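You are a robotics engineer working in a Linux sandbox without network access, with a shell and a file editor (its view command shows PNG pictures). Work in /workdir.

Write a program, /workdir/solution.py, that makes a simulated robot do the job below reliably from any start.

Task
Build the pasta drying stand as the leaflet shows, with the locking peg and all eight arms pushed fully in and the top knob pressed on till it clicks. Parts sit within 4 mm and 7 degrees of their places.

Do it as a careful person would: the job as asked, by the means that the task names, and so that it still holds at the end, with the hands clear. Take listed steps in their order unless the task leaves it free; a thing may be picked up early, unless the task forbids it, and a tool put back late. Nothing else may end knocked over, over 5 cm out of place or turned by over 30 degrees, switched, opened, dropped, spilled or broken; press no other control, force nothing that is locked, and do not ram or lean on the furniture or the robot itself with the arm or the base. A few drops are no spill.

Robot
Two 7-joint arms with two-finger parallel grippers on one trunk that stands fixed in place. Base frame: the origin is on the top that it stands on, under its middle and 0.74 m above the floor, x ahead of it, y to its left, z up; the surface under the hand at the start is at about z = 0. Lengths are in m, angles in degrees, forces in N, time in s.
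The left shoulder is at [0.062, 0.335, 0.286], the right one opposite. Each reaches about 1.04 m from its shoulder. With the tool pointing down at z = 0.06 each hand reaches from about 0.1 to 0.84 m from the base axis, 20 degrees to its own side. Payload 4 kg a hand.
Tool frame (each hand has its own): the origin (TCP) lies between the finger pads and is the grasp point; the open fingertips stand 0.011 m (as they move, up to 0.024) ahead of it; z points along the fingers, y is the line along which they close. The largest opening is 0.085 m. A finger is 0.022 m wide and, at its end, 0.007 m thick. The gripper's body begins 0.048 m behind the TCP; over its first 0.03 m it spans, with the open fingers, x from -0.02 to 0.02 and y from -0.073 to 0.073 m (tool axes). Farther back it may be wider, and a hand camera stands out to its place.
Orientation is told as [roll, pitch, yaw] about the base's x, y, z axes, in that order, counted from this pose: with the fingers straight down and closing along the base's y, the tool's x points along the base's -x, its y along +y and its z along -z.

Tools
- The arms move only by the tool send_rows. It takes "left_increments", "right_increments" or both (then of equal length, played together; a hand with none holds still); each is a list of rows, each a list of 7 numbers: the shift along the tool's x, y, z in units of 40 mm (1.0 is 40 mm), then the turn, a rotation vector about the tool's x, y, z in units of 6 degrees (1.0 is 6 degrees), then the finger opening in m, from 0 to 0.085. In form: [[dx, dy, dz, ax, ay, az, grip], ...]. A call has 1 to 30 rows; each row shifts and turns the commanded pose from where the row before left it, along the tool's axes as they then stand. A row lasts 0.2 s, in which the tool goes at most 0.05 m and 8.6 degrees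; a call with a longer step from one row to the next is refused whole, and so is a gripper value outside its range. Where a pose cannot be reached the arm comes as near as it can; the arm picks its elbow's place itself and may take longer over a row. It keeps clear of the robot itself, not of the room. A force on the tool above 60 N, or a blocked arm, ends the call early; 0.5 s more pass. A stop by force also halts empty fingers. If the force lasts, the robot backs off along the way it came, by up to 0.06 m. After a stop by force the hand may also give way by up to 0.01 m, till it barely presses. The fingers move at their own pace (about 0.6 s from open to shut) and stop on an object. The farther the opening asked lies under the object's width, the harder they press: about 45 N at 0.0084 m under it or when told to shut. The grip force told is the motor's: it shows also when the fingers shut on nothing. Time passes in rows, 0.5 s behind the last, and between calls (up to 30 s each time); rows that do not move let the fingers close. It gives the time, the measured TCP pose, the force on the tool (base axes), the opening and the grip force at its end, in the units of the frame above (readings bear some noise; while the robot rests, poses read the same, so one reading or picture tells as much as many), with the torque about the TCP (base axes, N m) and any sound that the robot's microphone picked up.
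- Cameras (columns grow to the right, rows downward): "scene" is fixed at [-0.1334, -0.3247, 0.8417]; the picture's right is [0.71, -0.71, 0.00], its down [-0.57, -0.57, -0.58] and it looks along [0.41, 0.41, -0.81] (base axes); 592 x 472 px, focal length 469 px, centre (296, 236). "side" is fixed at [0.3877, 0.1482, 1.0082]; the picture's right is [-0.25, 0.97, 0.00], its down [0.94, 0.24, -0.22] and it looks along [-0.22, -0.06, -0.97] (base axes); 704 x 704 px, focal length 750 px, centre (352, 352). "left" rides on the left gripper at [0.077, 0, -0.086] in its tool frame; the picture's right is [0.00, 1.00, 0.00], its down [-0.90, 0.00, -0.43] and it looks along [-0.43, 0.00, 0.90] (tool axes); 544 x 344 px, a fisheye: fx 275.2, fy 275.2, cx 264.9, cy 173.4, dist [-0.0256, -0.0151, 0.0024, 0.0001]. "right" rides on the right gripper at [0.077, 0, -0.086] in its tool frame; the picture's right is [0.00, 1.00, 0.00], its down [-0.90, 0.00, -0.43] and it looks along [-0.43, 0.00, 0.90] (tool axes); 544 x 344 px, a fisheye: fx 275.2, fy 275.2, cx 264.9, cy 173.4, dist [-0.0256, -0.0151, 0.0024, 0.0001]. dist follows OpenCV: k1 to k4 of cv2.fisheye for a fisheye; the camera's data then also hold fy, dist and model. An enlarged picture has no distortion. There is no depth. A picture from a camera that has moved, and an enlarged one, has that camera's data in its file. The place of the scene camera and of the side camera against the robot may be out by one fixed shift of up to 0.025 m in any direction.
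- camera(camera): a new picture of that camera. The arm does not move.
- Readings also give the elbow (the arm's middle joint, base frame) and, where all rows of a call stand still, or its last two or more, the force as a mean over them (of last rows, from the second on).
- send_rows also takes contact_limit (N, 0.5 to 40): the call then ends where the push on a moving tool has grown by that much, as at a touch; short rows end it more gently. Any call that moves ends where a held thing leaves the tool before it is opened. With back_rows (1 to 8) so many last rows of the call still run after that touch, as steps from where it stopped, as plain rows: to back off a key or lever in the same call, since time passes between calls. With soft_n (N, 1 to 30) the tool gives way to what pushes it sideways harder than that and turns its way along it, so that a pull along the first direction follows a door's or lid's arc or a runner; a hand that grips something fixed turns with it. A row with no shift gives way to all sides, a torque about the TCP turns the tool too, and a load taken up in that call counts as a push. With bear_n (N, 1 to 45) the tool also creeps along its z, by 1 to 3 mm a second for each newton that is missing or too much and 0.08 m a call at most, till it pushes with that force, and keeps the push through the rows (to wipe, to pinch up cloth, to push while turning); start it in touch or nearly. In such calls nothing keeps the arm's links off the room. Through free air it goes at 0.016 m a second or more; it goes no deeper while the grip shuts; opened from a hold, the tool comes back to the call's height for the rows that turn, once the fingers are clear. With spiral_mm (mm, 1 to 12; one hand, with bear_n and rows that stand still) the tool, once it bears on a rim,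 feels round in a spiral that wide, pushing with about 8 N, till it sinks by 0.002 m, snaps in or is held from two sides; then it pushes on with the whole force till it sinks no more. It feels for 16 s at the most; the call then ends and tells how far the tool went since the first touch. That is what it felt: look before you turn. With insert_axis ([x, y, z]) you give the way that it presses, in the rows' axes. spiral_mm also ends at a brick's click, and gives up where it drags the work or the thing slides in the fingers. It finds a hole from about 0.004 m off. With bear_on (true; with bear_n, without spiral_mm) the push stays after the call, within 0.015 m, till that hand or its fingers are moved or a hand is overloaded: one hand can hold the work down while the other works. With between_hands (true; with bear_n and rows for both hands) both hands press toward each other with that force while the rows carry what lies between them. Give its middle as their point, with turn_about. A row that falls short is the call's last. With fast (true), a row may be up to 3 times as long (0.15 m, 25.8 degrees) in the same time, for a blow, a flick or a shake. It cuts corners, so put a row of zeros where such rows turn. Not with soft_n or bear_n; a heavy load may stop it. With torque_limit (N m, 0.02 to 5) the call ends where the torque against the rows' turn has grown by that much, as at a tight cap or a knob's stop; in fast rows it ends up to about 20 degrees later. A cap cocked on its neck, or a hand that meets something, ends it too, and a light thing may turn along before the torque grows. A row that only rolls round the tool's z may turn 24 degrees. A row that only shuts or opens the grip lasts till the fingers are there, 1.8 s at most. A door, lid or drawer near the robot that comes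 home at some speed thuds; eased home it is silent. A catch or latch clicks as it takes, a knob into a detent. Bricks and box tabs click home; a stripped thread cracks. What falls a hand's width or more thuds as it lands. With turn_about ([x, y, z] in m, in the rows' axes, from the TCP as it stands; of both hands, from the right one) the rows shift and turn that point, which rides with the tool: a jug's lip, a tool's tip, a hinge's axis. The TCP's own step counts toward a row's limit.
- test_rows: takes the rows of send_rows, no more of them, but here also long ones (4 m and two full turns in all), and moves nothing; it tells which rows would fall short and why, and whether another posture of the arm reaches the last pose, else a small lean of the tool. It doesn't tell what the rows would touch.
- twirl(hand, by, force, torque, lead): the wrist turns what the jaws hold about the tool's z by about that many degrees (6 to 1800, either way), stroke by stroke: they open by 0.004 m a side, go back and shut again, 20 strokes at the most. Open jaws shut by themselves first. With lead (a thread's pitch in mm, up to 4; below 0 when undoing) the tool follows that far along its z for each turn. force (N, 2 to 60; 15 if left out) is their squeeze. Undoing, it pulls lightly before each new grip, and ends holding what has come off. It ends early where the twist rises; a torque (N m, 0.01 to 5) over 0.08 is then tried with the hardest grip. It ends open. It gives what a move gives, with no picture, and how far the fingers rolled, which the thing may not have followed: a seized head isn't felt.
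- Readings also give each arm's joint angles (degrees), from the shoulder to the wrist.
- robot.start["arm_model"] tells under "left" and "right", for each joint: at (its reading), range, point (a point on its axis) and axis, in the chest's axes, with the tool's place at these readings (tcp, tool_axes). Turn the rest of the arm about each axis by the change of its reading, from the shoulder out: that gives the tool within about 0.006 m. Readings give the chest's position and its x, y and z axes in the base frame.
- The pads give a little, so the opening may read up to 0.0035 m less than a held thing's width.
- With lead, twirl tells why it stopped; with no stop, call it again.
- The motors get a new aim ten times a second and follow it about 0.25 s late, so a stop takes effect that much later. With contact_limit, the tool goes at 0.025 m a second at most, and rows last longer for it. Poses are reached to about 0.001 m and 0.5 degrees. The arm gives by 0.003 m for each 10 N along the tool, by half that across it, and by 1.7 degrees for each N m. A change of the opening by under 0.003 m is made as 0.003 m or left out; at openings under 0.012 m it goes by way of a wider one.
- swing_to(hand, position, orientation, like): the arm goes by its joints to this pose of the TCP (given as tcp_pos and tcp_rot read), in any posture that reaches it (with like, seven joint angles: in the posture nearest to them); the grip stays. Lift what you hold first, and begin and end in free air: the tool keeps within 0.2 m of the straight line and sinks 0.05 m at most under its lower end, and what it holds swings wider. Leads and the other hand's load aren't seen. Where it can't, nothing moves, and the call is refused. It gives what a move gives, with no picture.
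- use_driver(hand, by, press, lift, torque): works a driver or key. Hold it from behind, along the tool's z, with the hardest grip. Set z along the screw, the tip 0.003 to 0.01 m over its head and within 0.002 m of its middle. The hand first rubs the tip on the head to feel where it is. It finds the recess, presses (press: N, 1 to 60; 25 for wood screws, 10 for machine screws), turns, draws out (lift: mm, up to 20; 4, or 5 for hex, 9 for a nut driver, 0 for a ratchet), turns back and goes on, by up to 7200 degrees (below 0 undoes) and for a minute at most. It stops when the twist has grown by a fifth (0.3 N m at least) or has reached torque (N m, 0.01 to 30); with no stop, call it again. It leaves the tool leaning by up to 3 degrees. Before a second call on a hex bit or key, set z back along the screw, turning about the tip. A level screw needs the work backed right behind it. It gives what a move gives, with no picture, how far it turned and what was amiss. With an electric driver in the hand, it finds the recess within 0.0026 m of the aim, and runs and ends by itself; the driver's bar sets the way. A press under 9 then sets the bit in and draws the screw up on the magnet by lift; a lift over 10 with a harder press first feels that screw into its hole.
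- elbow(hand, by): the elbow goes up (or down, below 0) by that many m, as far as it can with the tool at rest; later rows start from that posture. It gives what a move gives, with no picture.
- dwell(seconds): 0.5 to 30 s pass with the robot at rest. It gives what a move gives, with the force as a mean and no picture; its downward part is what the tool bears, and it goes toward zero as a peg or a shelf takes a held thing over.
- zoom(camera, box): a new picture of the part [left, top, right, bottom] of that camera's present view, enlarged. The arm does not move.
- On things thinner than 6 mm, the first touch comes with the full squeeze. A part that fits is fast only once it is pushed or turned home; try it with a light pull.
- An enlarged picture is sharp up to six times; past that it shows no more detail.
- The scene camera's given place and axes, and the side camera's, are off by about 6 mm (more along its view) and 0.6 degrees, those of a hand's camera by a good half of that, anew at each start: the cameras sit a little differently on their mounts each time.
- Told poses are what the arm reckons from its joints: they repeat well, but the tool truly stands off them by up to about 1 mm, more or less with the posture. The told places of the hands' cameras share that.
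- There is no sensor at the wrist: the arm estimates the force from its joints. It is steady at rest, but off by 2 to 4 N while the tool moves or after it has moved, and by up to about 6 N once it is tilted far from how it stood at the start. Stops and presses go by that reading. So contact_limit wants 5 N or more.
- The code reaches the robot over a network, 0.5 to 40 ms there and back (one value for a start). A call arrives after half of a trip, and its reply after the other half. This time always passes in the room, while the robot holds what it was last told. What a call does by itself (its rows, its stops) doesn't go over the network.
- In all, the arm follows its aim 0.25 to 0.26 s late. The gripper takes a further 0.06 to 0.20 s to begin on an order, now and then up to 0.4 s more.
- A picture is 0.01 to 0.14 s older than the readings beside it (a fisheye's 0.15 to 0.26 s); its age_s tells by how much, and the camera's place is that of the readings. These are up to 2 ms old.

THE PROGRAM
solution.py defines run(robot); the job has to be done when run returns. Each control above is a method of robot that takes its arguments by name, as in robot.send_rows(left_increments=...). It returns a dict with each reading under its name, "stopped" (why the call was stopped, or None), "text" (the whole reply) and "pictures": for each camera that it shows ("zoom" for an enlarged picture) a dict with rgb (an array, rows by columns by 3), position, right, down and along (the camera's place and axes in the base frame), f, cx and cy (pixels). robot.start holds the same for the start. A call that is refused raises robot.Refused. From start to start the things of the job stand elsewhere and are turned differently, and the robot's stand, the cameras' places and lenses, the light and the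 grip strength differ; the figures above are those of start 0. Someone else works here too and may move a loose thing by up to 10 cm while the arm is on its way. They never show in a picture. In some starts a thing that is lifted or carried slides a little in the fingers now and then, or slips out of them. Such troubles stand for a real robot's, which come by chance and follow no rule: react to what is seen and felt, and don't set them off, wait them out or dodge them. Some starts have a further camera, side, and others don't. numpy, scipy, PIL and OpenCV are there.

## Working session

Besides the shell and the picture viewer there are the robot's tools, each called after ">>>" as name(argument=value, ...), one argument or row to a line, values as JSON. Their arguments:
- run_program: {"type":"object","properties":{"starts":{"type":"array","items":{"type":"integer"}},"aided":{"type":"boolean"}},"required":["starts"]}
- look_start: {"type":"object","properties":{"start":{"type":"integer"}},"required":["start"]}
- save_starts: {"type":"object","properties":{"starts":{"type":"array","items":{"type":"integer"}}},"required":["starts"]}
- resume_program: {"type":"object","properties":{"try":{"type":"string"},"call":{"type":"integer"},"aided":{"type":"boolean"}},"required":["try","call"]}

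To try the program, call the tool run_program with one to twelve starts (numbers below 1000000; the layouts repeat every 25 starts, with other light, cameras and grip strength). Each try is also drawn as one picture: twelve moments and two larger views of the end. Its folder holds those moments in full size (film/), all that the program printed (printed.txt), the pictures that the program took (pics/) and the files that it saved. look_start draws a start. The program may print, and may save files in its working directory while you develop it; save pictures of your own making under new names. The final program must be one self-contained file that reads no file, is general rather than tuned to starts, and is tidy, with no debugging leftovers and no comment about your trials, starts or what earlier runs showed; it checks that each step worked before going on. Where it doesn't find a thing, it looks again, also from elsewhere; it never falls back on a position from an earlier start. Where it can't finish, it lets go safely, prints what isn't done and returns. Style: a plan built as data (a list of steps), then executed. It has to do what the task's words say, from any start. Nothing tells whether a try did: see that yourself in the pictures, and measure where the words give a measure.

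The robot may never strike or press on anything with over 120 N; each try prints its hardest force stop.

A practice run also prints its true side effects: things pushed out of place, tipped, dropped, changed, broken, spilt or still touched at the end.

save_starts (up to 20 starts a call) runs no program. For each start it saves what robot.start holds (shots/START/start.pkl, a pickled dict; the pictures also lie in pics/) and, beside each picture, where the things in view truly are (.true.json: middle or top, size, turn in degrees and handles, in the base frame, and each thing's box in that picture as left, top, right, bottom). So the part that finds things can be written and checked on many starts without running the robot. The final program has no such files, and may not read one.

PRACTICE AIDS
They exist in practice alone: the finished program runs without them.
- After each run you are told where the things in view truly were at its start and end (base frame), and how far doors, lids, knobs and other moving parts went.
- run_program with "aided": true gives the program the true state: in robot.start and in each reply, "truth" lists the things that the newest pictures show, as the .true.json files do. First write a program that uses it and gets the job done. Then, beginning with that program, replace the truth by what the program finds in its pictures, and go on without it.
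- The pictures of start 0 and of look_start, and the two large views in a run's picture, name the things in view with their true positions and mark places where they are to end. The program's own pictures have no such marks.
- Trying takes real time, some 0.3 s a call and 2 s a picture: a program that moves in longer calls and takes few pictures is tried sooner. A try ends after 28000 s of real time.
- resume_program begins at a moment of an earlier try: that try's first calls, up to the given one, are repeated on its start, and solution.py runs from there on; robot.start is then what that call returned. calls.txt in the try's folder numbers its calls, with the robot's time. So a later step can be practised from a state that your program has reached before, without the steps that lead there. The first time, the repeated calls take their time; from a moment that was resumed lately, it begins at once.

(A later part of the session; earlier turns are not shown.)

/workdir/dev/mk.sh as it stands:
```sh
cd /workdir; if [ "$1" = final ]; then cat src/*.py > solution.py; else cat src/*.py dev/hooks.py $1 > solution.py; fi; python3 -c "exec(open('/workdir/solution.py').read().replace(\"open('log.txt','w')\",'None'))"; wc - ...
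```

```bash
cd /workdir && cat src/g_cell.py src/h_scout.py
```

```text
# ---------------------------------------------------------------- the table as known, and moving over it

FIXTURES = Boxes.spanning(
    (-400, 1200, -1200, 1200, -100, 0),       # the table
    (-150, 50, -50, 50, 0, 110),              # the foot of the camera mast
    (-150, 20, -30, 30, 0, 900),              # the mast
    (-400, 1200, -1200, -570, 0, 300))        # the right end of the table, where other work stands
BEHIND_LEAFLET = Boxes.spanning((90, 700, -1200, 1200, 0, 170), (160, 700, -1200, 1200, 0, 330))
UNEXPLORED = Boxes.spanning((-100, 800, -600, 600, 0, 180), (470, 800, -600, 600, 0, 280))
SIDE_STEPS = [frame(turn("z", yaw)[:3, 0] * distance) for distance in (0.05, 0.11) for yaw in range(0, 360, 45)]
BEFORE = 0.06


@dataclass(eq=False)
class Thing:
    """A thing on the table, `lost` if it has left its pose, with the step it is `meant` for or was fitted in."""

    kind: Kind
    pose: np.ndarray
    lost: bool = False
    meant: Step = None
    step: Step = None

    @property
    def boxes(self):
        return self.kind.shape.boxes.at(self.pose)

    @property
    def middle(self):
        return carry(self.pose, self.kind.shape.middle)


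@dataclass(eq=False)
class Grasp:
    """An arm's way to hold a thing: `hold` is the thing's pose in the tool's frame."""

    arm: Arm
    thing: Thing
    grip: Grip
    hold: np.ndarray

    @property
    def load(self):
        return self.thing.kind.shape.boxes.at(self.hold)

    def shows(self, point):
        """Whether the hand leaves its camera a view of a point in the thing's frame."""
        return not jaws(self.grip.width * MM).crossed(carry(self.hold, [point]), self.arm.mount[:3, 3]).any()


def together(things):
    """The things as one shape, in the frame of the first."""
    return Shape(members=[(thing.kind.shape, inverse(things[0].pose) @ thing.pose) for thing in things])


def raised(pose, height):
    return shift(z=max(0.0, height - pose[2, 3])) @ pose


def backed(pose, distance=BEFORE):
    return pose @ shift(z=-distance)


def tilt(pose):
    """Degrees by which a tool leans from pointing straight down."""
    return np.degrees(np.arccos(np.clip(-pose[2, 2], -1, 1)))


class Cell:
    """Keeps track of the things and moves the arms clear of them."""

    def __init__(self, robot):
        self.robot, self.readings = robot, dict(robot.start)
        self.arms = [Arm(robot, name, self.readings) for name in HANDS]
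        self.things, self.held, self.fixtures, self.unexplored = [], None, FIXTURES, UNEXPLORED
        self.parking = {arm: arm.outline(PARKED[arm.name]) for arm in self.arms}

    def other(self, arm):
        return self.arms[arm is self.arms[0]]

    def boxes(self, *without):
        """The boxes of the things whose places are known."""
        without += (self.held.thing,) if self.held else ()
        return sum((thing.boxes for thing in self.things if not thing.lost and thing not in without), Boxes())

    def surroundings(self, arm):
        return self.fixtures + self.parking[self.other(arm)]

    def obstacles(self, arm):
        return self.surroundings(arm) + self.unexplored + self.boxes()

    def holds(self, arm):
        return self.held is not None and self.held.arm is arm

    def hand(self, arm):
        """The fingers as they stand, with what they hold."""
        return jaws(round(max(arm.opening, arm.read("opening")), 3)) + (self.held.load if self.holds(arm) else Boxes())

    def route(self, arm, goal):
        """The lowest way to the goal that keeps well clear, or else the clearest."""
        start, hand, obstacles = arm.pose, self.hand(arm), self.obstacles(arm)
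        step = 0.02 if self.held else 0.035
        first, last = (arm.room(pose, hand, obstacles) for pose in (start, goal))

        def clearest(paths):
            best, most = None, -0.012
            for path in paths:
                spare = 0.0
                for pose in path:
                    wanted = min(0.02, first + 0.15 * apart(start, pose)[0], last + 0.15 * apart(pose, goal)[0])
                    room = arm.room(pose, hand, obstacles)
                    spare = min(spare, room - wanted if room > min(first, last, 0.003) - 0.001 else -1)
                    if spare <= most:
                        break
                best, most = (path, spare) if spare > most else (best, most)
                if most > -0.003:
                    break
            return best

        def climbs(pose, height):
            for corner in [pose, backed(pose, 0.08)] + [side_step @ pose for side_step in SIDE_STEPS]:
                yield straight(pose, corner, step) + straight(corner, raised(corner, height), step)

        def crossings():
            for height in (0, *np.arange(min(start[2, 3], goal[2, 3]) + 0.04, 0.56, 0.04)):
                ascent, descent = clearest(climbs(start, height)), clearest(climbs(goal, height))
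                if ascent and descent and (across := arm.sweep(ascent[-1], descent[-1], step)):
                    yield ascent + across + descent[-2::-1] + [goal]

        path = clearest(crossings())
        if path is None:
            raise Trouble(f"the {arm.name} arm has no clear way")
        return [pose for before, pose in zip([start] + path, path) if not np.allclose(before, pose)]

    def move(self, arm, poses, **options):
        """Follows the poses; tells whether a touch, as asked for in the options, ended the move."""
        stopped = arm.follow(poses, **options)
        if self.holds(arm):
            self.held.thing.pose = arm.pose @ self.held.hold
            if arm.read("opening") < 0.6 * self.held.grip.width * MM or "left the tool" in (stopped or ""):
                thing, self.held = self.held.thing, None
                thing.lost, thing.step = True, None
                raise Slip(f"the {thing.kind.name} slipped out of the fingers")
        if stopped and not options:
            raise Trouble(f"the {arm.name} arm was stopped: {stopped}")
        return bool(stopped)

    def travel(self, arm, goal):
        """Takes an arm to a pose in free air, with the other arm out of the way."""
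        other = self.other(arm)
        if not other.parked:
            self.go(other, PARKED[other.name])
        self.go(arm, goal)

    def go(self, arm, goal):
        if arm.twisted and not self.holds(arm) and apart(arm.pose, goal)[0] > 0.15:
            with contextlib.suppress(Trouble):
                self.move(arm, self.route(arm, raised(arm.pose, HIGH)))
                arm.swing(raised(goal, HIGH))
        self.move(arm, self.route(arm, goal) + [goal])
        distance, angle = apart(arm.pose, goal)
        if distance > 0.006 or angle > 3:
            raise Trouble(f"the {arm.name} arm fell short by {distance / MM:.0f} mm")

    def steer(self, arm, start, goal, stages=3):
        """Goes straight to the goal in stages, each of which makes up for the error left by the one before."""
        for pose in straight(start, goal, apart(start, goal)[0] / stages + 1e-6):
            self.move(arm, straight(arm.pose, pose, 0.008) + [pose])
        distance, angle = apart(arm.pose, goal)
        if distance > 0.002 or angle > 1.5:
            raise Trouble(f"the {arm.name} arm fell short by {distance / MM:.0f} mm")

    def open(self, arm, opening):
        if opening != arm.opening:
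            arm.opening = opening
            self.move(arm, [arm.pose] * 4)

    def climb(self, arm):
        """Takes a hand up from where it is, if it can."""
        if arm.pose[2, 3] < HIGH - 0.02:
            with contextlib.suppress(Trouble):
                self.travel(arm, raised(arm.pose, HIGH))

    def prepare(self, arm, opening):
        """Sets the empty fingers to an opening, higher up if there is no room for that here."""
        if arm.room(arm.pose, jaws(opening), self.obstacles(arm)) < 0.005:
            self.climb(arm)
        self.open(arm, opening)

    # ------------------------------------------------------------ looking

    def view(self, arm, picture):
        cover = jaws(round(arm.read("opening"), 3)).at(arm.pose) + arm.links(arm.posture) + arm.column
        return View(picture, arm.pose @ arm.mount, cover + self.other(arm).outline())

    def wide(self, arm):
        view = self.view(arm, self.robot.camera(camera=arm.name)["pictures"][arm.name])
        view.cover += self.hand(arm).at(arm.pose)
        return view

    def zoom(self, arm, point, radius):
        """A list with an enlarged view of a ball round the point, or empty if that is out of the picture."""
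        lens, camera = arm.lens, arm.pose @ arm.mount
        pixel = lens.project(point, camera)
        half = np.clip(lens.focal[0] * np.arctan(radius / np.linalg.norm(point - camera[:3, 3])), 45, 171)
        if not lens.within(pixel, -0.6 * half):
            return []
        pixel = np.clip(pixel, half, lens.size - half)
        box = [int(value) for value in (*(pixel - half), *(pixel + half))]
        return [self.view(arm, self.robot.zoom(camera=arm.name, box=box)["pictures"]["zoom"])]

    def vantages(self, arm, thing, focus, attitudes):
        """Poses in the given attitudes from which the arm sees the thing round the focus, the best first."""
        hand, obstacles, others, rated = self.hand(arm), self.obstacles(arm), self.boxes(thing), []
        for attitude, x, y, z in itertools.product(attitudes, (0, 0.04), (0, -0.03, 0.03), (0.08, 0.11, 0.15, 0.2, 0.26)):
            pose = frame(focus, attitude[:3, :3]) @ shift(-x, -y, -z)
            if arm.room(pose, hand, obstacles) < 0.015:
                continue
            camera = pose @ arm.mount
            points = carry(thing.pose, thing.kind.shape.edges(carry(inverse(thing.pose), camera[:3, 3]))[0])
            seen = arm.lens.within(arm.lens.project(points, camera), 15) \
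                & ~(others + hand.at(pose) + arm.column).crossed(points, camera[:3, 3]).any(0)
            worth = np.exp(-np.linalg.norm(points[seen] - focus, axis=1) / 0.04).sum()
            rated.append((worth / (z + 0.15 + abs(y)), pose))
        return [pose for worth, pose in sorted(rated, key=lambda entry: -entry[0]) if worth > 0]


# ---------------------------------------------------------------- finding and measuring the things

STATIONS = [
    ("right", (0.30, -0.36), 90), ("right", (0.44, -0.20), 180), ("right", (0.32, -0.06), -90),
    ("left", (0.28, 0.40), -90), ("left", (0.44, 0.30), 180), ("left", (0.30, 0.16), 90)]
MORE_STATIONS = [
    ("left", (0.24, 0.10), 30), ("left", (0.50, 0.20), 120), ("left", (0.42, 0.46), -45),
    ("right", (0.50, -0.30), -60), ("right", (0.22, -0.10), 0), ("right", (0.30, 0.10), -120)]
SEARCHED = (-0.04, -0.58), (0.68, 0.56)
LIKELY, AGREED = 0.15, 0.4


def all_round(*pitches):
    return [pointing_down((0, 0, 0), yaw, pitch) for yaw in range(0, 360, 60) for pitch in pitches]


def distinct(poses, shape):
    """The poses without those that put the shape nearly where an earlier one does."""
    kept = []
    for pose in poses:
        if all(np.linalg.norm(carry(pose, shape.middle) - carry(other, shape.middle)) > 0.012
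               or apart(pose, other)[1] > 20 for other in kept):
            kept.append(pose)
    return kept


def loosely(thing, millimetres, degrees):
    """A covariance for a thing that may have shifted and turned on the level that it rests on."""
    return spread((millimetres, millimetres, 0.8), (0.4, 0.4, degrees), thing.pose, frame(thing.middle))


class Scout(Cell):
    """Finds the things with the hand cameras and keeps their poses true."""

    def __init__(self, robot):
        super().__init__(robot)
        self.stand, self.shots, self.sought = {}, [], GROUPS
        self.tours = itertools.cycle((STATIONS, MORE_STATIONS))

    def tour(self, stations):
        """Wide views from high stations, each with its arm and the tool's pose."""
        shots = []
        for arm in self.arms:
            self.climb(arm)
        for name, place, yaw in stations:
            arm = self.arms[HANDS.index(name)]
            if not self.holds(arm):
                self.prepare(arm, WIDE)
            try:
                self.travel(arm, pointing_down((*place, HIGH), yaw, 5))
            except Trouble as trouble:
                print(f"looking from elsewhere: {trouble}")
            shots.append((self.wide(arm), arm, arm.pose))
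        return shots

    @staticmethod
    def survey(shots):
        for view, arm, tool in shots:
            view.pose = tool @ arm.mount
        return Survey([view for view, _, _ in shots], *SEARCHED)

    def rise(self):
        """Takes both hands up from wherever they start."""
        for arm in self.arms:
            self.move(arm, straight(arm.pose, raised(arm.pose, HIGH)))
        for arm in self.arms:
            arm.swing(PARKED[arm.name])

    def find_base(self):
        self.shots += self.tour(next(self.tours))
        if not self.find([(BASE, np.eye(4))], self.survey(self.shots)):
            raise Trouble("the marble base is not found")
        self.stand["base"] = self.things[0]

    def find_parts(self):
        survey = self.survey(self.shots)
        self.sought = [group for group in self.sought if not self.find(group, survey)]
        if self.sought:
            self.shots = self.shots[-len(STATIONS):] + self.tour(next(self.tours))
            raise Trouble("not found: " + ", ".join(group[-1][0].name for group in self.sought))
        self.unexplored = Boxes()

    def find(self, group, survey):
        """Adds a group's things where the survey, and then a closer look, show them."""
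        shape = Shape(members=[(kind.shape, pose) for kind, pose in group])
        candidates = [pose for likeness, pose in survey.candidates(shape, [np.eye(4)], self.boxes()) if likeness > LIKELY]
        if group[0][0] is LEAFLET:
            return self.find_leaflet(candidates, survey.views)
        for pose in distinct(candidates, shape)[:4]:
            whole = Thing(group[0][0] if len(group) == 1 else Kind(group[0][0].name, shape), pose)
            if self.confirm(whole, loosely(whole, 6, 6) if self.stand else spread(6, (1, 1, 4))):
                self.things += [Thing(kind, levelled(whole.pose) @ inner) for kind, inner in group]
                return True
        return False

    def find_leaflet(self, candidates, views):
        """Adds the leaflet, and with it the furniture that stands behind it at the table's far edge."""
        ahead = [pose for pose in candidates if pose[0, 3] > 0.35 and abs(heading(pose)) < 45]
        fits = [measure(views, LEAFLET.shape, pose, spread((8, 20, 0.1), (0.1, 0.1, 3))) for pose in ahead[:12]]
        if fits:
            leaflet = Thing(LEAFLET, max(fits, key=lambda fit: fit[2])[0])
            self.things.append(leaflet)
            self.fixtures += BEHIND_LEAFLET.at(shift(leaflet.pose[0, 3]))
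        return bool(fits)

    def calibrate(self, name):
        """Learns how the camera sits on the hand, from the base seen in many attitudes."""
        arm = self.arms[HANDS.index(name)]
        base, hand, obstacles = self.stand["base"], self.hand(arm), self.obstacles(arm)
        poses = []
        for k, yaw in enumerate(range(0, 360, 45)):
            choices = [raised(pointing_down(base.middle, yaw, pitch) @ shift(z=-0.2), HIGH * (k % 2))
                       for pitch in ((0, 15, -15), (-15, 0, 15), (25, 10, -10))[k % 3]]
            poses += [pose for pose in choices if arm.room(pose, hand, obstacles) > 0.012][:1]
        poses.sort(key=lambda pose: arm.chain.solve(pose)[6])
        shots = []
        for pose in poses[::1 if arm.posture[6] < 0 else -1]:
            with contextlib.suppress(Trouble):
                self.travel(arm, pose)
                shots += [(view, arm.pose) for view in self.zoom(arm, base.middle, 0.115)]
        mount, pose, agreeing = hand_eye(shots, BASE.shape, base.pose, arm.mount)
        if agreeing < 4:
            raise Trouble(f"the {arm.name} camera could not be calibrated")
        arm.mount, base.pose = mount, pose

    def cover(self, *things):
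        """All that may hide the things, the hand's load included."""
        carried = self.held.thing.boxes if self.held and self.held.thing not in things else Boxes()
        return self.boxes(*things) + carried

    def refine(self, thing, views, prior):
        """Corrects a thing's pose if the views show it near there; tells whether they do."""
        pose, _, support = measure(views, thing.kind.shape, thing.pose, prior, self.cover(thing))
        if support > AGREED:
            thing.pose = pose
        return support > AGREED

    def close_up(self, arm, thing):
        return self.zoom(arm, thing.middle, thing.kind.shape.radius + 0.012)

    def approach(self, thing, focus, *attitudes, arm=None):
        """Takes the given or the nearer arm to where it sees the thing well, and gives that arm.

        The lists of attitudes are tried in turn.
        """
        arms = [arm] if arm else sorted(self.arms, key=lambda arm: np.linalg.norm(arm.chain.points[1] - focus))
        for choices, arm in itertools.product(attitudes, arms):
            for pose in self.vantages(arm, thing, focus, choices)[:3]:
                with contextlib.suppress(Trouble):
                    self.travel(arm, pose)
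                    return arm
        raise Trouble(f"no camera can get a view of the {thing.kind.name}")

    def confirm(self, thing, prior):
        """Looks closely at where a thing is supposed to be."""
        try:
            if thing.kind is TALL_POST:
                arm = self.approach(thing, carry(thing.pose, (0, 0, 0.06)), all_round(-20), all_round(0))
                return self.refine(thing, self.close_up(arm, thing), prior) and self.find_cross_hole(arm, thing)
            arm = self.approach(thing, thing.middle, all_round(0, 25))
            return self.refine(thing, self.close_up(arm, thing), prior)
        except Trouble:
            return False

    def find_cross_hole(self, arm, post):
        """Tells the post's drilled faces from its plain ones, which look alike from afar."""
        angles = np.arange(12) * np.pi / 6
        circle, votes = np.c_[np.cos(angles), np.sin(angles), 0 * angles], []
        for view in self.zoom(arm, carry(post.pose, (0, 0, 0.029)), 0.04):
            for quarter in range(4):
                face = post.pose @ sideways(90 * quarter, 19, 29)
                inside, outside = carry(face, 0.0025 * circle), carry(face, 0.009 * circle)
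                if unit(view.eye - face[:3, 3]) @ face[:3, 2] > 0.3 and view.sees(outside, self.cover(post)).all():
                    drilled = np.median(view.tones_at(outside)[:, 2]) - np.median(view.tones_at(inside)[:, 2]) > 0.12
                    votes.append(drilled == (quarter % 2 == 0))
        if votes and not any(votes):
            post.pose = post.pose @ turn("z", 90)
        return len(set(votes)) == 1

    def relocate(self, thing):
        """Searches for a thing that is not where it was, first near there and then all over the table."""
        arm = min(self.arms, key=lambda arm: np.linalg.norm(arm.chain.points[1] - thing.middle))
        place, last = np.clip(thing.middle[:2], (0.24, -0.4), (0.5, 0.45)), thing.pose
        shape, others, shots = thing.kind.shape, self.boxes(thing), []
        rests = [up(height) @ rest for rest in thing.kind.rests for height in (0, 24)]
        top = max(shape.boxes.at(rest).corners()[..., 2].max() for rest in thing.kind.rests)
        self.unexplored = Boxes.spanning((-100, 800, -600, 600, 0, top / MM))
        try:
            for stations in ([(arm.name, place, yaw) for yaw in (-120, 0, 120)], STATIONS, MORE_STATIONS):
                shots += self.tour(stations)
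                found = [pose for likeness, pose in self.survey(shots).candidates(shape, rests, others)
                         if likeness > LIKELY and shape.boxes.at(pose).gap(self.fixtures + others) < 0.004]
                for thing.pose in distinct(found, shape)[:4]:
                    if self.confirm(thing, loosely(thing, 6, 8)):
                        thing.lost = False
                        return
        finally:
            self.unexplored = Boxes()
        thing.pose = last
        raise Trouble(f"the {thing.kind.name} cannot be found")
```

```bash
cd /workdir && cat src/i_plan.py; cat dev/hooks.py dev/res.py
```

```text
# ---------------------------------------------------------------- choosing how to take a part

LIFT, HOVER, LET_GO = 0.035, 0.014, 0.0025
BLOCKED, REGRASP = 100.0, 3.0


def nearest_alike(kind, pose, like):
    """Of the poses in which a part looks the same as at `pose`, the one turned most nearly as `like` is."""
    pose = max((pose @ turned for turned in kind.alike), key=lambda pose: np.sum(pose[:3, :3] * like[:3, :3]))
    return pose @ turn("z", heading(inverse(pose) @ like)) if kind.round else pose


@functools.lru_cache(maxsize=None)
def ways_to_hold(kind):
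    """Each grip and hold in which the part is clear of the open hand, with what speaks against it."""
    return sorted(((cost + 0.2 * rank, grip, hold) for rank, grip in enumerate(kind.grips) for hold, cost in grip.holds()
                   if kind.shape.boxes.at(hold).gap(jaws(grip.opening) + WRIST) > 0.002), key=lambda way: way[0])


@dataclass(eq=False)
class Place:
    """A part's pose, the boxes that stand round it, and the shift by which the part leaves it."""

    kind: Kind
    pose: np.ndarray
    around: Boxes
    way_out: np.ndarray = field(default_factory=lambda: shift(z=LIFT))


@dataclass(order=True)
class Choice:
    """A grasp with the tool's pose at a place, and all that speaks against it."""

    cost: float
    grasp: Grasp = field(default=None, compare=False)
    tool: np.ndarray = field(default=None, compare=False)


class Planner(Scout):
    """Weighs the arms, parts and grips against each other."""

    def __init__(self, robot):
        super().__init__(robot)
        self.tried = []

    def seat(self, step):
        """Where the step's part is to be: on its host as that stands, or as it will stand."""
        host = self.stand[step.host].pose if step.host in self.stand else self.seat(STEPS[step.host])
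        return host @ step.seat

    def by_then(self, step, *without):
        """The boxes that will stand on the table when the step's turn has come."""
        earlier = itertools.takewhile(lambda other: other is not step, STEPS.values())
        earlier = [other for other in earlier if other.name not in self.stand]
        gone = [thing for thing in self.things if not thing.step and any(thing.kind is other.kind for other in earlier)]
        return sum((other.kind.shape.boxes.at(self.seat(other)) for other in earlier), self.boxes(*gone, *without))

    def place_of(self, step, *without):
        seat = self.seat(step)
        return Place(step.kind, seat, self.by_then(step, *without), frame(seat[:3, 2] * (step.depth * MM + HOVER)))

    def working_at(self, place, grasp, bound=BLOCKED):
        """The best tool pose for a grasp on a part at a place, with its cost, if that lies under the bound."""
        arm, grip, best = grasp.arm, grasp.grip, Choice(BLOCKED)
        obstacles = place.around + self.surroundings(arm)
        for tool in sorted((place.pose @ turned @ inverse(grasp.hold) for turned in place.kind.alike), key=tilt):
            cost, room, aside = (tilt(tool) / 40) ** 2, 0.01, place.way_out @ tool
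            if cost >= min(bound, best.cost) or tilt(tool) > 100:
                break
            for pose, opening in ((tool, grip.opening), (tool, grip.width * MM), (aside, grip.width * MM),
                                  (backed(tool), grip.opening), (backed(tool, BEFORE / 2), grip.opening)):
                room = min(room, arm.room(pose, jaws(opening), obstacles))
                if room < 0.0015:
                    break
            else:
                cost += (arm.strain(tool) + arm.strain(aside)) / 2 + (1 - room / 0.01) ** 2
                cost += 0 if arm.reaches(raised(backed(tool), 0.3)) else 2
                best = min(best, Choice(cost, grasp, tool))
        return best

    def ways_at(self, place):
        """Every grasp that works at a place, the best first; those already tried in vain rank lower."""
        ways = []
        for arm, (against, grip, hold) in itertools.product(self.arms, ways_to_hold(place.kind)):
            way = self.working_at(place, Grasp(arm, None, grip, hold))
            way.cost += against + 0.15 * arm.parked
            way.cost += sum(0.7 if grasp.hold is hold else 0.3 for grasp in self.tried if grasp.arm is arm)
            ways += [way] if way.grasp else []
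        return sorted(ways)

    def joined(self, ways, place, bound=BLOCKED):
        """Of the ways that work at one place, the best that also works at another, with both tool poses."""
        best = Choice(bound), None
        for way in ways:
            there = self.working_at(place, way.grasp, best[0].cost - way.cost)
            if there.grasp:
                there.cost += way.cost + np.linalg.norm(there.tool[:3, 3] - way.tool[:3, 3])
                best = (there, way.tool) if there < best[0] else best
        return best

    def spots(self, thing, others):
        """Poses of the thing, at rest in all ways on the most open spots of the table."""
        others = sum((arm.column for arm in self.arms), self.fixtures[1:] + others)
        probe, shape, spots = Boxes.spanning((-1, 1, -1, 1, 0, 300)), thing.kind.shape, []
        ys = self.stand["base"].pose[1, 3] + np.arange(-0.48, 0.2, 0.03)
        grid = itertools.product(np.arange(0.2, 0.52, 0.03), ys)
        for spot in sorted(grid, key=lambda spot: -probe.at(shift(*spot)).gap(others, 0.2)):
            if len(spots) < 6 and all(np.hypot(*np.subtract(spot, other)) > 0.08 for other in spots):
                spots.append(spot)
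        rests = [rest for rest in thing.kind.rests if shape.boxes.at(rest).corners()[..., 2].min() < MM]
        poses = [standing(*spot, yaw) @ rest
                 for spot in spots for rest in rests for yaw in range(0, 90 if rest[2, 2] > 0.9 else 360, 45)]
        return [pose for pose in poses if shape.boxes.at(pose).gap(others) > 0.015]

    def plan(self, step):
        """How to take a part for the step, and the pose to set it down at first if that serves better."""
        loose = [thing for thing in self.things if thing.kind is step.kind and not thing.step]
        things = [thing for thing in loose if thing.meant is step] or [thing for thing in loose if not thing.meant]
        things.sort(key=lambda thing: np.linalg.norm(thing.middle - self.seat(step)[:3, 3]))
        if not things:
            raise Trouble(f"no {step.kind.name} is left")
        onward = [way for way in self.ways_at(self.place_of(step, things[0]))
                  if not step.level or way.grasp.shows((0, 0, -HOVER))]
        best, taken, stopover = Choice(BLOCKED), None, None
        for thing in things:
            direct, _ = self.joined(onward, Place(step.kind, thing.pose, self.by_then(step, thing)), best.cost)
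            best, taken = (direct, thing) if direct.grasp else (best, taken)
        for thing in things[:2] if best.cost > REGRASP + 2 else []:
            now, then = self.boxes(thing), self.by_then(step, thing)
            takes = self.ways_at(Place(step.kind, thing.pose, now))
            for pose in self.spots(thing, now + then) if takes else []:
                second, _ = self.joined(onward, Place(step.kind, pose, then), best.cost - REGRASP - takes[0].cost)
                first, tool = self.joined(takes, Place(step.kind, shift(z=LET_GO) @ pose, now),
                                          (best.cost - REGRASP - second.cost) * bool(second.grasp))
                if first.grasp:
                    best, taken, stopover = Choice(first.cost + second.cost + REGRASP, first.grasp, tool), thing, pose
        if not best.grasp:
            raise Trouble(f"there is no way to take the {step.kind.name}")
        best.grasp.thing = taken
        return best, stopover


# ================= development hooks
import pickle,time as _time,traceback
np.set_printoptions(precision=2,suppress=True,linewidth=200)
_KN={'marble base':'marble base','tall post':'tall post','short post':'short post','square hub':'hub','top knob':'top knob','noodle wand':'noodle wand','drying arm':'drying arm','locking peg':'locking peg'}
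_LOG=open('log.txt','w'); _S=dict(n=0,truth=[],t=0,cell=None,m=0)
def log(*a): print('[%d %.0fs]'%(_S['n'],_S['t']),*a,file=_LOG,flush=True)
class _Robot:
    def __init__(s,r): s._r=r; s.start=r.start; s.Refused=r.Refused; s._rec=open('replies.pkl','wb'); pickle.dump(s._slim(r.start),s._rec)
    def _slim(s,d):
        d=dict(d); d['pictures']={k:dict(p,rgb=cv2.imencode('.png',p['rgb'])[1]) for k,p in (d.get('pictures') or {}).items()}; return d
    def __getattr__(s,name):
        def call(**kw):
            _S['n']+=1
            try: r=getattr(s._r,name)(**kw)
            except s.Refused as e: log('REFUSED',name,e); pickle.dump((name,kw,str(e)),s._rec); raise
            pickle.dump((name,kw,s._slim(r)),s._rec); s._rec.flush()
            _S['t']=r.get('time_s',_S['t'])
            if r.get('truth'): _S['truth']=r['truth']
            nk={k:r[k] for k in set(r)-_S.setdefault('keys',set(r)|{'stopped','truth'}) if 'allow a turn' not in k and 'mean force' not in k and not k.startswith('stopped')}
            if name=='send_rows' and nk: log('NEW KEYS',nk)
            extra=[x for x in r['text'].split('\n') if x.strip() and not x.startswith(('left_','right_','chest','time_s','left joints','right joints'))] if name not in('zoom','camera') else []
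            h='left' if 'left_increments' in kw or kw.get('hand')=='left' else 'right'
            if extra or name=='swing_to' or 'contact_limit' in kw or 'bear_n' in kw: log('   ',name,h,{k:v for k,v in kw.items() if k in('contact_limit','bear_n')},r.get(h+'_tcp_pos'),'F',r.get(h+'_wrist_force'),'op',r.get(h+'_opening'),' '.join(extra)[:260])
            return r
        return call
_measure=measure
def measure(views,shape,pose,prior,cover=Boxes()):
    out=_measure(views,shape,pose,prior,cover); d=to_twist(inverse(pose)@out[0]); c=carry(out[0],shape.middle)
    name=next((k.name for k in globals().values() if isinstance(k,Kind) and k.shape is shape),'group%d'%len(shape.solids))
    tr=[t for t in _S['truth'] if _KN.get(t['name'])==name]; e=''
    if tr: t=min(tr,key=lambda t:np.linalg.norm(c-t['centre'])); e='err %s tilt %s'%(((c-t['centre'])*1e3).round(1),t['tilt'])
    log('  measure',name,len(views),'sup %.2f'%out[2],'d',(d[:3]*1e3).round(1),np.degrees(d[3:]).round(1),'sd',(np.sqrt(np.diag(out[1])[:3])*1e3).round(1),e)
    return out
def _trace(cls,name,show=lambda s,a,r:''):
    f=getattr(cls,name,None)
    if f is None: return
    def g(s,*a,**k):
        t=_time.process_time(); _S['cell']=s
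        r=f(s,*a,**k)
        log(name,show(s,a,r),'cpu %.1f'%(_time.process_time()-t)); return r
    setattr(cls,name,g)
_trace(Scout,'calibrate',lambda s,a,r:(a[0],(lambda m:(m[:3]*1e3,np.degrees(m[3:])))(to_twist(inverse(s.arms[HANDS.index(a[0])].lens.pose)@s.arms[HANDS.index(a[0])].mount)),s.stand['base'].pose[:3,3]*1e3,round(heading(s.stand['base'].pose),1)))
_trace(Scout,'find',lambda s,a,r:(a[0][-1][0].name,r,s.things[-1].middle*1e3 if r else '',round(heading(s.things[-1].pose)) if r else ''))
_T=Trouble.__init__
def _tinit(s,*a): Exception.__init__(s,*a); log('TROUBLE',*a)
Trouble.__init__=_tinit
Slip.__init__=_tinit
_print=print
def print(*a,**k):
    if not k: a=[str(x)[:90] if str(x).startswith('not done') else x for x in a]
    _print(*a,**k)
_trace(Scout,'find_cross_hole',lambda s,a,r:(r,round(heading(a[1].pose))))
_trace(Builder,'plan',lambda s,a,r:(a[0].name,r[0].grasp.arm.name,(r[0].grasp.thing.middle*1e3).round(),'grip',a[0].kind.grips.index(r[0].grasp.grip),'tilt %.0f'%tilt(r[0].tool),'cost %.1f'%r[0].cost,None if r[1] is None else r[1][:3,3]))
for _n in('set_down','relocate','press','find_stand','put_aside'): _trace(Builder,_n,lambda s,a,r:(getattr(a[0],'name','') if a else '',r if isinstance(r,(bool,np.bool_)) else ''))
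def _true_out(s,step,thing):
    c=thing.middle; tr=[t for t in _S['truth'] if _KN.get(t['name'])==thing.kind.name]; host=s.stand[step.host]; th=[t for t in _S['truth'] if _KN.get(t['name'])==host.kind.name]
    if not tr or not th: return '?'
    t=min(tr,key=lambda t:np.linalg.norm(c-t['centre'])); h=min(th,key=lambda t:np.linalg.norm(host.middle-t['centre'])); seat=s.seat(step)
    return '%.1f'%((np.array(t['centre'])-h['centre']-(carry(seat,thing.kind.shape.middle)-host.middle))@seat[:3,2]*1e3)
_trace(Builder,'sunk',lambda s,a,r:('%.1f of %.1f'%(r*1e3,a[0].depth),'true out',_true_out(s,a[0],s.held.thing)))
_trace(Builder,'look_over',lambda s,a,r:(a[0].name,s.offset(a[0],s.stand[a[0].name])*1e3,'true out',_true_out(s,a[0],s.stand[a[0].name]),'yaw %.1f'%heading(inverse(s.stand['base'].pose)@s.stand[a[0].host if a[0].level else a[0].name].pose)))
_KINDS=[k for k in list(globals().values()) if isinstance(k,Kind)]
def _save(b,name):
    st=dict(b.robot.start); st['pictures']={k:dict(p,rgb=p['rgb'].shape) for k,p in st['pictures'].items() if k in HANDS}; st.pop('truth',0); st.pop('text',0)
    d=dict(start=st,n=_S['n'],task=name,mounts=[a.mount for a in b.arms],openings=[a.opening for a in b.arms],readings={k:v for k,v in b.readings.items() if k not in('pictures','truth')},
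      things=[(t.kind.name,t.pose,t.lost,t.meant and t.meant.name,t.step and t.step.name) for t in b.things])
    pickle.dump(d,open('state_%03d_%s.pkl'%(_S['n'],name.replace(' the ',' ').replace(' ','_')),'wb'))
def _load(robot,d):
    st=d['start']; st['pictures']={k:dict(p,rgb=np.zeros(p['rgb'],np.uint8)) for k,p in st['pictures'].items()}; robot.start=st
    b=Builder(robot); b.readings.update(d['readings']); b.unexplored=Boxes(); _S['n']=d['n']
    for a,m,o in zip(b.arms,d['mounts'],d['openings']): a.mount,a.opening=m,o
    b.things=[Thing(next(k for k in _KINDS if k.name==n),p,l,STEPS.get(m),STEPS.get(s)) for n,p,l,m,s in d['things']]
    b.fixtures+=BEHIND_LEAFLET.at(shift(next(t for t in b.things if t.kind is LEAFLET).pose[0,3]))
    b.stand={'base':b.things[0],**{n:t for n in STEPS for t in b.things if t.step is STEPS[n]}}
    return b
_carry_out=carry_out
def carry_out(b,task,*a):
    _S['cell']=b
    if task.startswith(('fit','check','keep the top')): _save(b,task)
    log('=====',task)
    if task.replace(' the ',' ')==_S.get('stop'): raise SystemExit
    return _carry_out(b,task,*a)
_run=run
def run(robot):
    t=_time.time(); r=_Robot(robot)
    if 'STATE' in globals():
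        d=pickle.loads(STATE); b=_load(r,d); globals()['Builder']=lambda robot:b
        del PLAN[:[p[0] for p in PLAN].index(d.get('task','fit the lower arm 1'))]
    try: _run(r)
    except SystemExit: pass
    except BaseException: log(traceback.format_exc()); print(traceback.format_exc()[-300:])
    print('calls',_S['n'],'real %.0f cpu %.0f'%(_time.time()-t,_time.process_time()))
# usage: res.py RUN STEP [STOP] [extra.py] -> builds solution.py for a resume
import sys,glob,os
f=sorted(glob.glob(f'/workdir/runs/{sys.argv[1]}/state_*_{sys.argv[2]}.pkl'))[0]
t='\nSTATE=%r\n'%open(f,'rb').read()
if len(sys.argv)>3 and sys.argv[3]!='-': t+="_S['stop']=%r\n"%sys.argv[3].replace('_',' ')
if len(sys.argv)>4: t+=open(sys.argv[4]).read()
open('/tmp/extra.py','w').write(t); os.system('sh /workdir/dev/mk.sh /tmp/extra.py'); print(f)
```

```bash
cd /workdir && cat src/j_build.py
```

```text
# ---------------------------------------------------------------- taking parts and putting them down

TOUCH = 8.0


class Handler(Planner):
    """Takes things up and sets them down."""

    def fetch(self, step):
        """Takes up a part for the step, by way of a better spot on the table if need be."""
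        for _ in range(3):
            choice, stopover = self.plan(step)
            self.pick_up(choice)
            if stopover is None:
                return
            self.set_down(stopover)
        raise Trouble(f"the {step.kind.name} cannot be taken the right way")

    def make_room(self, step):
        """Moves the step's part aside now if the growing stand would put it out of reach."""
        choice, stopover = self.plan(step)
        choice.grasp.thing.meant = step
        if stopover is not None:
            self.pick_up(choice)
            self.set_down(stopover)

    def pick_up(self, choice):
        self.take(choice.grasp, choice.tool)
        arm = self.held.arm
        self.move(arm, straight(arm.pose, shift(z=LIFT) @ arm.pose, 0.005))

    def take(self, grasp, tool):
        """Closes the fingers on a thing, after a last look from just before it."""
        arm, thing, grip = grasp.arm, grasp.thing, grasp.grip
        self.tried.append(grasp)
        self.prepare(arm, grip.opening)
        self.travel(arm, backed(tool))
        if not self.refine(thing, self.close_up(arm, thing), loosely(thing, 3, 4)):
            thing.lost = True
            raise Trouble(f"the {thing.kind.name} is not where it was")
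        thing.pose = nearest_alike(thing.kind, thing.pose, tool @ grasp.hold)
        tool = self.off_the_table(thing.pose @ inverse(grasp.hold), grip)
        self.steer(arm, backed(tool), backed(tool, 0.035), stages=1)
        self.move(arm, straight(arm.pose, tool, 0.005) + [tool], contact_limit=TOUCH + 4)
        if apart(arm.pose, tool)[0] < 0.004:
            self.open(arm, 0.0)
        if abs(arm.read("opening") / MM - grip.width + 0.5) > 3.5:
            thing.lost = True
            self.draw_back(arm, grip)
            raise Trouble(f"the fingers missed the {thing.kind.name}")
        hold = inverse(arm.pose) @ thing.pose
        self.held = Grasp(arm, thing, grip, frame(hold[:3, 3] * (1, 0, 1), grasp.hold[:3, :3]))

    @staticmethod
    def off_the_table(tool, grip):
        lowest = min(jaws(opening).at(tool).corners()[..., 2].min() for opening in (grip.width * MM, grip.opening))
        return shift(z=max(0, 0.0012 - lowest)) @ tool

    def inspect_hold(self):
        """Measures how the part now lies in the fingers; a long slide has to explain the pictures better."""
        arm, thing, shape = self.held.arm, self.held.thing, self.held.thing.kind.shape
        views = self.close_up(arm, thing)
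        for end in (2 * shape.middle, (0, 0, 0)):
            views += self.zoom(arm, carry(thing.pose, end), 0.02 if thing.kind.round else 0.03)
        pads, fits = arm.pose @ shift(z=self.held.grip.back * MM), []
        for slide in (1, 3, 8):
            prior = spread((slide, 0.6, slide), (0.5, 1.3 * slide, 0.7), thing.pose, pads)
            pose, _, support = measure(views, shape, thing.pose, prior, self.cover(thing))
            fits.append((support - 0.02 * len(fits), pose))
        support, pose = max(fits, key=lambda fit: fit[0])
        if support < AGREED:
            raise Trouble(f"the {thing.kind.name} is not seen in the fingers")
        thing.pose, self.held.hold = pose, inverse(arm.pose) @ pose

    def set_down(self, pose):
        """Leaves the held thing at rest at a pose."""
        arm, thing = self.held.arm, self.held.thing
        way = self.working_at(Place(thing.kind, shift(z=LET_GO) @ pose, self.boxes()), self.held)
        if not way.grasp:
            raise Trouble(f"the {thing.kind.name} cannot be set down")
        self.travel(arm, shift(z=LIFT) @ way.tool)
        with contextlib.suppress(Trouble):
            self.inspect_hold()
        pose = nearest_alike(thing.kind, pose, thing.pose)
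        tool = self.off_the_table(pose @ inverse(self.held.hold), self.held.grip)
        self.move(arm, straight(arm.pose, shift(z=0.02) @ tool, 0.01))
        self.move(arm, straight(arm.pose, tool, 0.003) + [tool], contact_limit=TOUCH)
        thing.pose = pose
        self.release()

    def put_aside(self):
        """Sets the held thing down wherever that goes best."""
        thing, around = self.held.thing, self.boxes()
        ways = [(self.working_at(Place(thing.kind, shift(z=LET_GO) @ pose, around), self.held).cost, pose)
                for pose in self.spots(thing, around)]
        if not ways:
            raise Trouble(f"there is no free spot for the {thing.kind.name}")
        self.set_down(min(ways, key=lambda way: way[0])[1])

    def release(self):
        arm, grip, self.held = self.held.arm, self.held.grip, None
        self.draw_back(arm, grip)

    def draw_back(self, arm, grip):
        self.open(arm, grip.opening)
        self.move(arm, straight(arm.pose, backed(arm.pose), 0.01))


# ---------------------------------------------------------------- fitting

ENTRY, HOME, OVERSHOOT, DROOP = 0.007, 0.0015, 0.002, 2.2
NUDGES = [(0, 0), (0, 0), (-1.5, 0), (1.5, 0), (0, 1.5), (0, -1.5)]
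CLICK_FORCES = (15, 25, 35, 45)


class Builder(Handler):
    """Fits the parts and checks that they are home."""

    def settle(self):
        """Puts the stand's parts back on the heights that their fits give them."""
        base = self.stand["base"]
        self.shift_stand(levelled(base.pose) @ inverse(base.pose))
        for thing in self.stand.values():
            if thing.step and not thing.kind.round:
                seat = self.seat(thing.step)
                thing.pose = seat @ levelled(inverse(seat) @ thing.pose)

    def shift_stand(self, motion):
        for thing in self.stand.values():
            thing.pose = motion @ thing.pose

    def mouth(self, step):
        return carry(self.seat(step), (0, 0, step.depth * MM))

    def sight(self, arm, step):
        """Measures the stand, and then the step's host, from where the arm is; tells whether it saw the stand."""
        self.settle()
        parts = [thing for thing in self.stand.values() if not thing.kind.round]
        whole = Thing(Kind("stand", together(parts)), parts[0].pose)
        pose, _, support = measure(self.close_up(arm, whole), whole.kind.shape, whole.pose, loosely(whole, 3, 2),
                                   self.cover(*parts))
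        if support > AGREED:
            self.shift_stand(pose @ inverse(whole.pose))
            host = self.stand[step.host]
            if step.name not in self.stand or step.level:
                self.refine(host, self.zoom(arm, self.mouth(step), 0.06 if step.level else 0.04), loosely(host, 1, 1))
        return support > AGREED

    def find_stand(self):
        """Follows the stand to where it has been moved."""
        parts = list(self.stand.values())
        whole, before = Thing(Kind("stand", together(parts)), parts[0].pose), parts[0].pose
        for thing in parts:
            self.things.remove(thing)
        try:
            self.relocate(whole)
            self.shift_stand(whole.pose @ inverse(before))
        finally:
            self.things = parts + self.things

    def aim(self, step, out, nudge=(0, 0)):
        """The tool's pose with the held part a distance out of its seat."""
        seat = self.seat(step) @ shift(nudge[0] * MM, nudge[1] * MM, out)
        return nearest_alike(step.kind, seat, self.held.thing.pose) @ inverse(self.held.hold)

    def offset(self, step, thing):
        """Where the part's end is, from its seat; the last figure tells how far it stands out."""
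        return carry(inverse(self.seat(step)), nearest_alike(step.kind, thing.pose, self.seat(step))[:3, 3])

    def bring(self, step):
        """Carries the held part near to its place, and measures that place on the way."""
        arm = self.held.arm
        for _ in range(3):
            tool = self.working_at(self.place_of(step), self.held).tool
            if tool is None:
                raise Trouble(f"the {step.kind.name} cannot be fitted as it is held")
            self.approach(self.stand[step.host], self.mouth(step), [tool], all_round(0, 25), arm=arm)
            if self.sight(arm, step):
                return self.travel(arm, backed(self.aim(step, step.depth * MM + HOVER), 0.025))
            self.find_stand()
        raise Trouble("the stand is not seen from the loaded hand")

    def line_up(self, step, nudge):
        """Sets the held part's end just before its place; a rod's hole is seen once more between the fingers."""
        arm, host, depth = self.held.arm, self.stand[step.host], step.depth * MM
        self.inspect_hold()
        self.steer(arm, arm.pose, self.aim(step, depth + HOVER), stages=2)
        if step.level:
            prior = spread((1, 1, 0.4), 0.2, host.pose, self.seat(step) @ shift(z=depth))
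            self.refine(host, self.zoom(arm, self.mouth(step), 0.02), prior)
        self.steer(arm, self.aim(step, depth + HOVER, nudge), self.aim(step, depth + 0.002, nudge), stages=2)

    def sunk(self, step):
        """How deep the held part is in its place.

        The stand gives way to a rod, so there the camera has to tell: the mouth is the darkest spot along it.
        """
        arm, pose = self.held.arm, self.held.thing.pose
        depth = step.depth * MM - self.offset(step, self.held.thing)[2]
        for view in self.zoom(arm, self.mouth(step), 0.025) if step.level else []:
            axis, lengths = pose[:3, 2], depth + np.arange(0.004, -0.011, -0.00025)
            ridge = pose[:3, 3] + 0.0045 * unit(np.cross(axis, np.cross(view.eye - pose[:3, 3], axis)))
            brightness = view.tones_at(ridge + np.outer(lengths, axis))[:, 2]
            dark = lengths[brightness < brightness.min() + 0.2]
            depth = min(depth, (dark[0] if step.kind is ARM else dark[-1]) + 0.0012)
        return depth

    def insert(self, step):
        """Gets the held part's end into its place, and tries again after a new look where it does not go in."""
        arm, depth = self.held.arm, step.depth * MM
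        for nudge in NUDGES:
            self.bring(step)
            self.line_up(step, nudge)
            self.push(arm, self.aim(step, depth - ENTRY, nudge))
            if self.sunk(step) > 0.7 * ENTRY:
                return
            self.move(arm, straight(arm.pose, self.aim(step, depth + HOVER, nudge), 0.002))
        raise Trouble(f"the {step.kind.name} does not go in")

    def push(self, arm, goal):
        """Goes gently toward the goal, till it is reached or something stops the tool."""
        self.move(arm, straight(arm.pose, goal, 0.002) + [goal], contact_limit=TOUCH)

    def drive_home(self, step):
        """Pushes the held part all the way in and lets go, but never while that tips the stand.

        A rod also takes its host back to the middle of its play.
        """
        arm, thing, host = self.held.arm, self.held.thing, self.stand[step.host]
        if step.level:
            host.pose = host.pose @ turn("z", wrap(heading(self.stand["base"].pose) - heading(host.pose), 45))
        self.readings.pop("heard", None)
        self.push(arm, self.aim(step, -OVERSHOOT))
        out = step.depth * MM - self.sunk(step) if step.kind is ARM else self.offset(step, thing)[2]
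        if step.kind is ARM and out > 0.003:
            self.move(arm, straight(arm.pose, self.aim(step, out - OVERSHOOT), 0.001))
        self.note_fitted(step, thing, out)
        self.release()

    def note_fitted(self, step, thing, out):
        self.stand[step.name], thing.step, thing.lost = thing, step, False
        thing.pose = self.seat(step) @ shift(z=max(0, out))

    def unfit(self, step):
        thing = self.stand.pop(step.name)
        thing.step, thing.meant = None, None if step.level else step

    def look_over(self, step, arm=None):
        """How far the fitted part stands out of its seat, as seen by the given arm or from beside the part."""
        thing = self.stand[step.name]
        out, outward = self.offset(step, thing)[2], heading(self.seat(step) @ turn("y", 90))
        for yaws in (None, (90, -90), (45, -45, 0))[arm is None:]:
            if yaws:
                focus = carry(thing.pose, thing.kind.shape.middle * 1.4)
                arm = self.approach(thing, focus, [pointing_down((0, 0, 0), outward + yaw) for yaw in yaws])
            if self.sight(arm, step):
                mouth = self.seat(step) @ up(step.depth / 2)
                thing.pose = mouth @ turn("y", DROOP * step.level) @ up(-step.depth / 2) @ shift(z=out)
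                prior = spread((0.5, 0.5, 6), 1.5, thing.pose, mouth) if step.level else spread(1, 1)
                if self.refine(thing, self.close_up(arm, thing), prior):
                    return self.offset(step, thing)[2]
        self.unfit(step)
        thing.lost = True
        raise Trouble(f"the {step.name} is not in its place")

    @property
    def clicked(self):
        return any(sound in self.readings.get("heard", "") for sound in ("snap", "click"))

    def run_up(self, step):
        """From where the fingers start to press a part, as a shift; they come from below to lift a drooping rod."""
        distance = max(0, self.offset(step, self.stand[step.name])[2]) + 0.005
        return shift(z=-min(0.008, 0.7 * distance) * step.level) @ frame(self.seat(step)[:3, 2] * distance)

    def way_to_press(self, step):
        thing, grip = self.stand[step.name], step.kind.shove
        place = Place(step.kind, self.seat(step), self.boxes(thing), self.run_up(step))
        return min(self.working_at(place, Grasp(arm, thing, grip, hold))
                   for arm in self.arms for hold, _ in grip.holds())

    def press(self, step):
        """Pushes a fitted part home with the shut fingers on its outer end."""
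        way = self.way_to_press(step)
        if not way.grasp:
            raise Trouble(f"the fingers cannot get at the end of the {step.name}")
        arm, ready = way.grasp.arm, self.run_up(step) @ way.tool
        self.prepare(arm, 0.0)
        self.travel(arm, backed(ready, 0.03))
        self.steer(arm, backed(ready, 0.03), ready, stages=2)
        self.push(arm, frame(self.seat(step)[:3, 2] * -OVERSHOOT) @ way.tool)
        for force in CLICK_FORCES if step.clicks else ():
            if not self.clicked:
                self.move(arm, [arm.pose] * 10, bear_n=force)
        self.stand[step.name].pose = self.seat(step)
        self.move(arm, straight(arm.pose, ready, 0.002) + straight(ready, backed(ready), 0.01))

    def mount(self, step):
        """Fetches a part and puts it in; gives the arm that did. One that slips at its place may have dropped in."""
        self.fetch(step)
        arm, thing = self.held.arm, self.held.thing
        try:
            self.insert(step)
            self.drive_home(step)
        except Slip:
            *aside, out = self.offset(step, thing)
            if np.hypot(*aside) < 0.005 and (out < step.depth * MM or not step.level):
                self.note_fitted(step, thing, out * step.level)
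            raise
        return arm

    def fit(self, step):
        """Brings a step about, from whatever state an earlier attempt has left."""
        out = self.look_over(step, None if step.name in self.stand else self.mount(step))
        for _ in range(2):
            if (step.clicks and not self.clicked) or (step.level and out > HOME and self.way_to_press(step).grasp):
                self.press(step)
                out = self.look_over(step)
        if out > 2 * HOME and not step.kind.shove:
            self.unfit(step)
        if out > 2 * HOME or (step.clicks and not self.clicked):
            raise Trouble(f"the {step.name} is not fully home")

    def park(self):
        for arm in sorted(self.arms, key=lambda arm: arm.parked):
            self.go(arm, PARKED[arm.name])
            self.open(arm, WIDE)

    def lower_and_let_go(self):
        """Lowers what is held, right where it is, till it touches something."""
        if self.held:
            arm, drop = self.held.arm, self.held.thing.boxes.corners()[..., 2].min()
            self.push(arm, shift(z=-drop) @ arm.pose)
            self.release()

    def withdraw(self):
        """Leaves the work as it is, with the hands empty and clear of it."""
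        for action in (lambda: self.held and self.put_aside(), self.lower_and_let_go, self.park, self.rise):
            with contextlib.suppress(Trouble, Slip, self.robot.Refused):
                if not all(arm.parked for arm in self.arms):
                    action()


# ---------------------------------------------------------------- the job

ATTEMPTS = 6
PLAN = [
    ("raise the hands", Builder.rise),
    ("find the base", Builder.find_base),
    *((f"calibrate the {name} camera", Builder.calibrate, name) for name in HANDS),
    ("find the parts", Builder.find_parts),
    *((f"keep the {name} within reach", Builder.make_room, STEPS[name])
      for name in ("top knob", "upper hub", "short post", "lower hub")),
    *((f"fit the {step.name}", Builder.fit, step) for step in STEPS.values()),
    *((f"check the {step.name}", Builder.fit, step) for step in STEPS.values() if step.level),
    ("take the hands away", Builder.park)]


def carry_out(builder, task, action, *arguments):
    """Tries a task till it is done, setting right between the attempts what went wrong; tells whether it is."""
    builder.tried = []
    for _ in range(ATTEMPTS):
        try:
            if builder.held:
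                builder.put_aside()
            for thing in builder.things:
                if thing.lost:
                    builder.relocate(thing)
            action(builder, *arguments)
            return True
        except (Trouble, Slip, builder.robot.Refused) as trouble:
            print(f"{task}: {trouble}")
    return False


def run(robot):
    builder = Builder(robot)
    for done, task in enumerate(PLAN):
        if not carry_out(builder, *task):
            builder.withdraw()
            print("not done: " + "; ".join(name for name, *_ in PLAN[done:]))
            return
    print("the stand is built")
```

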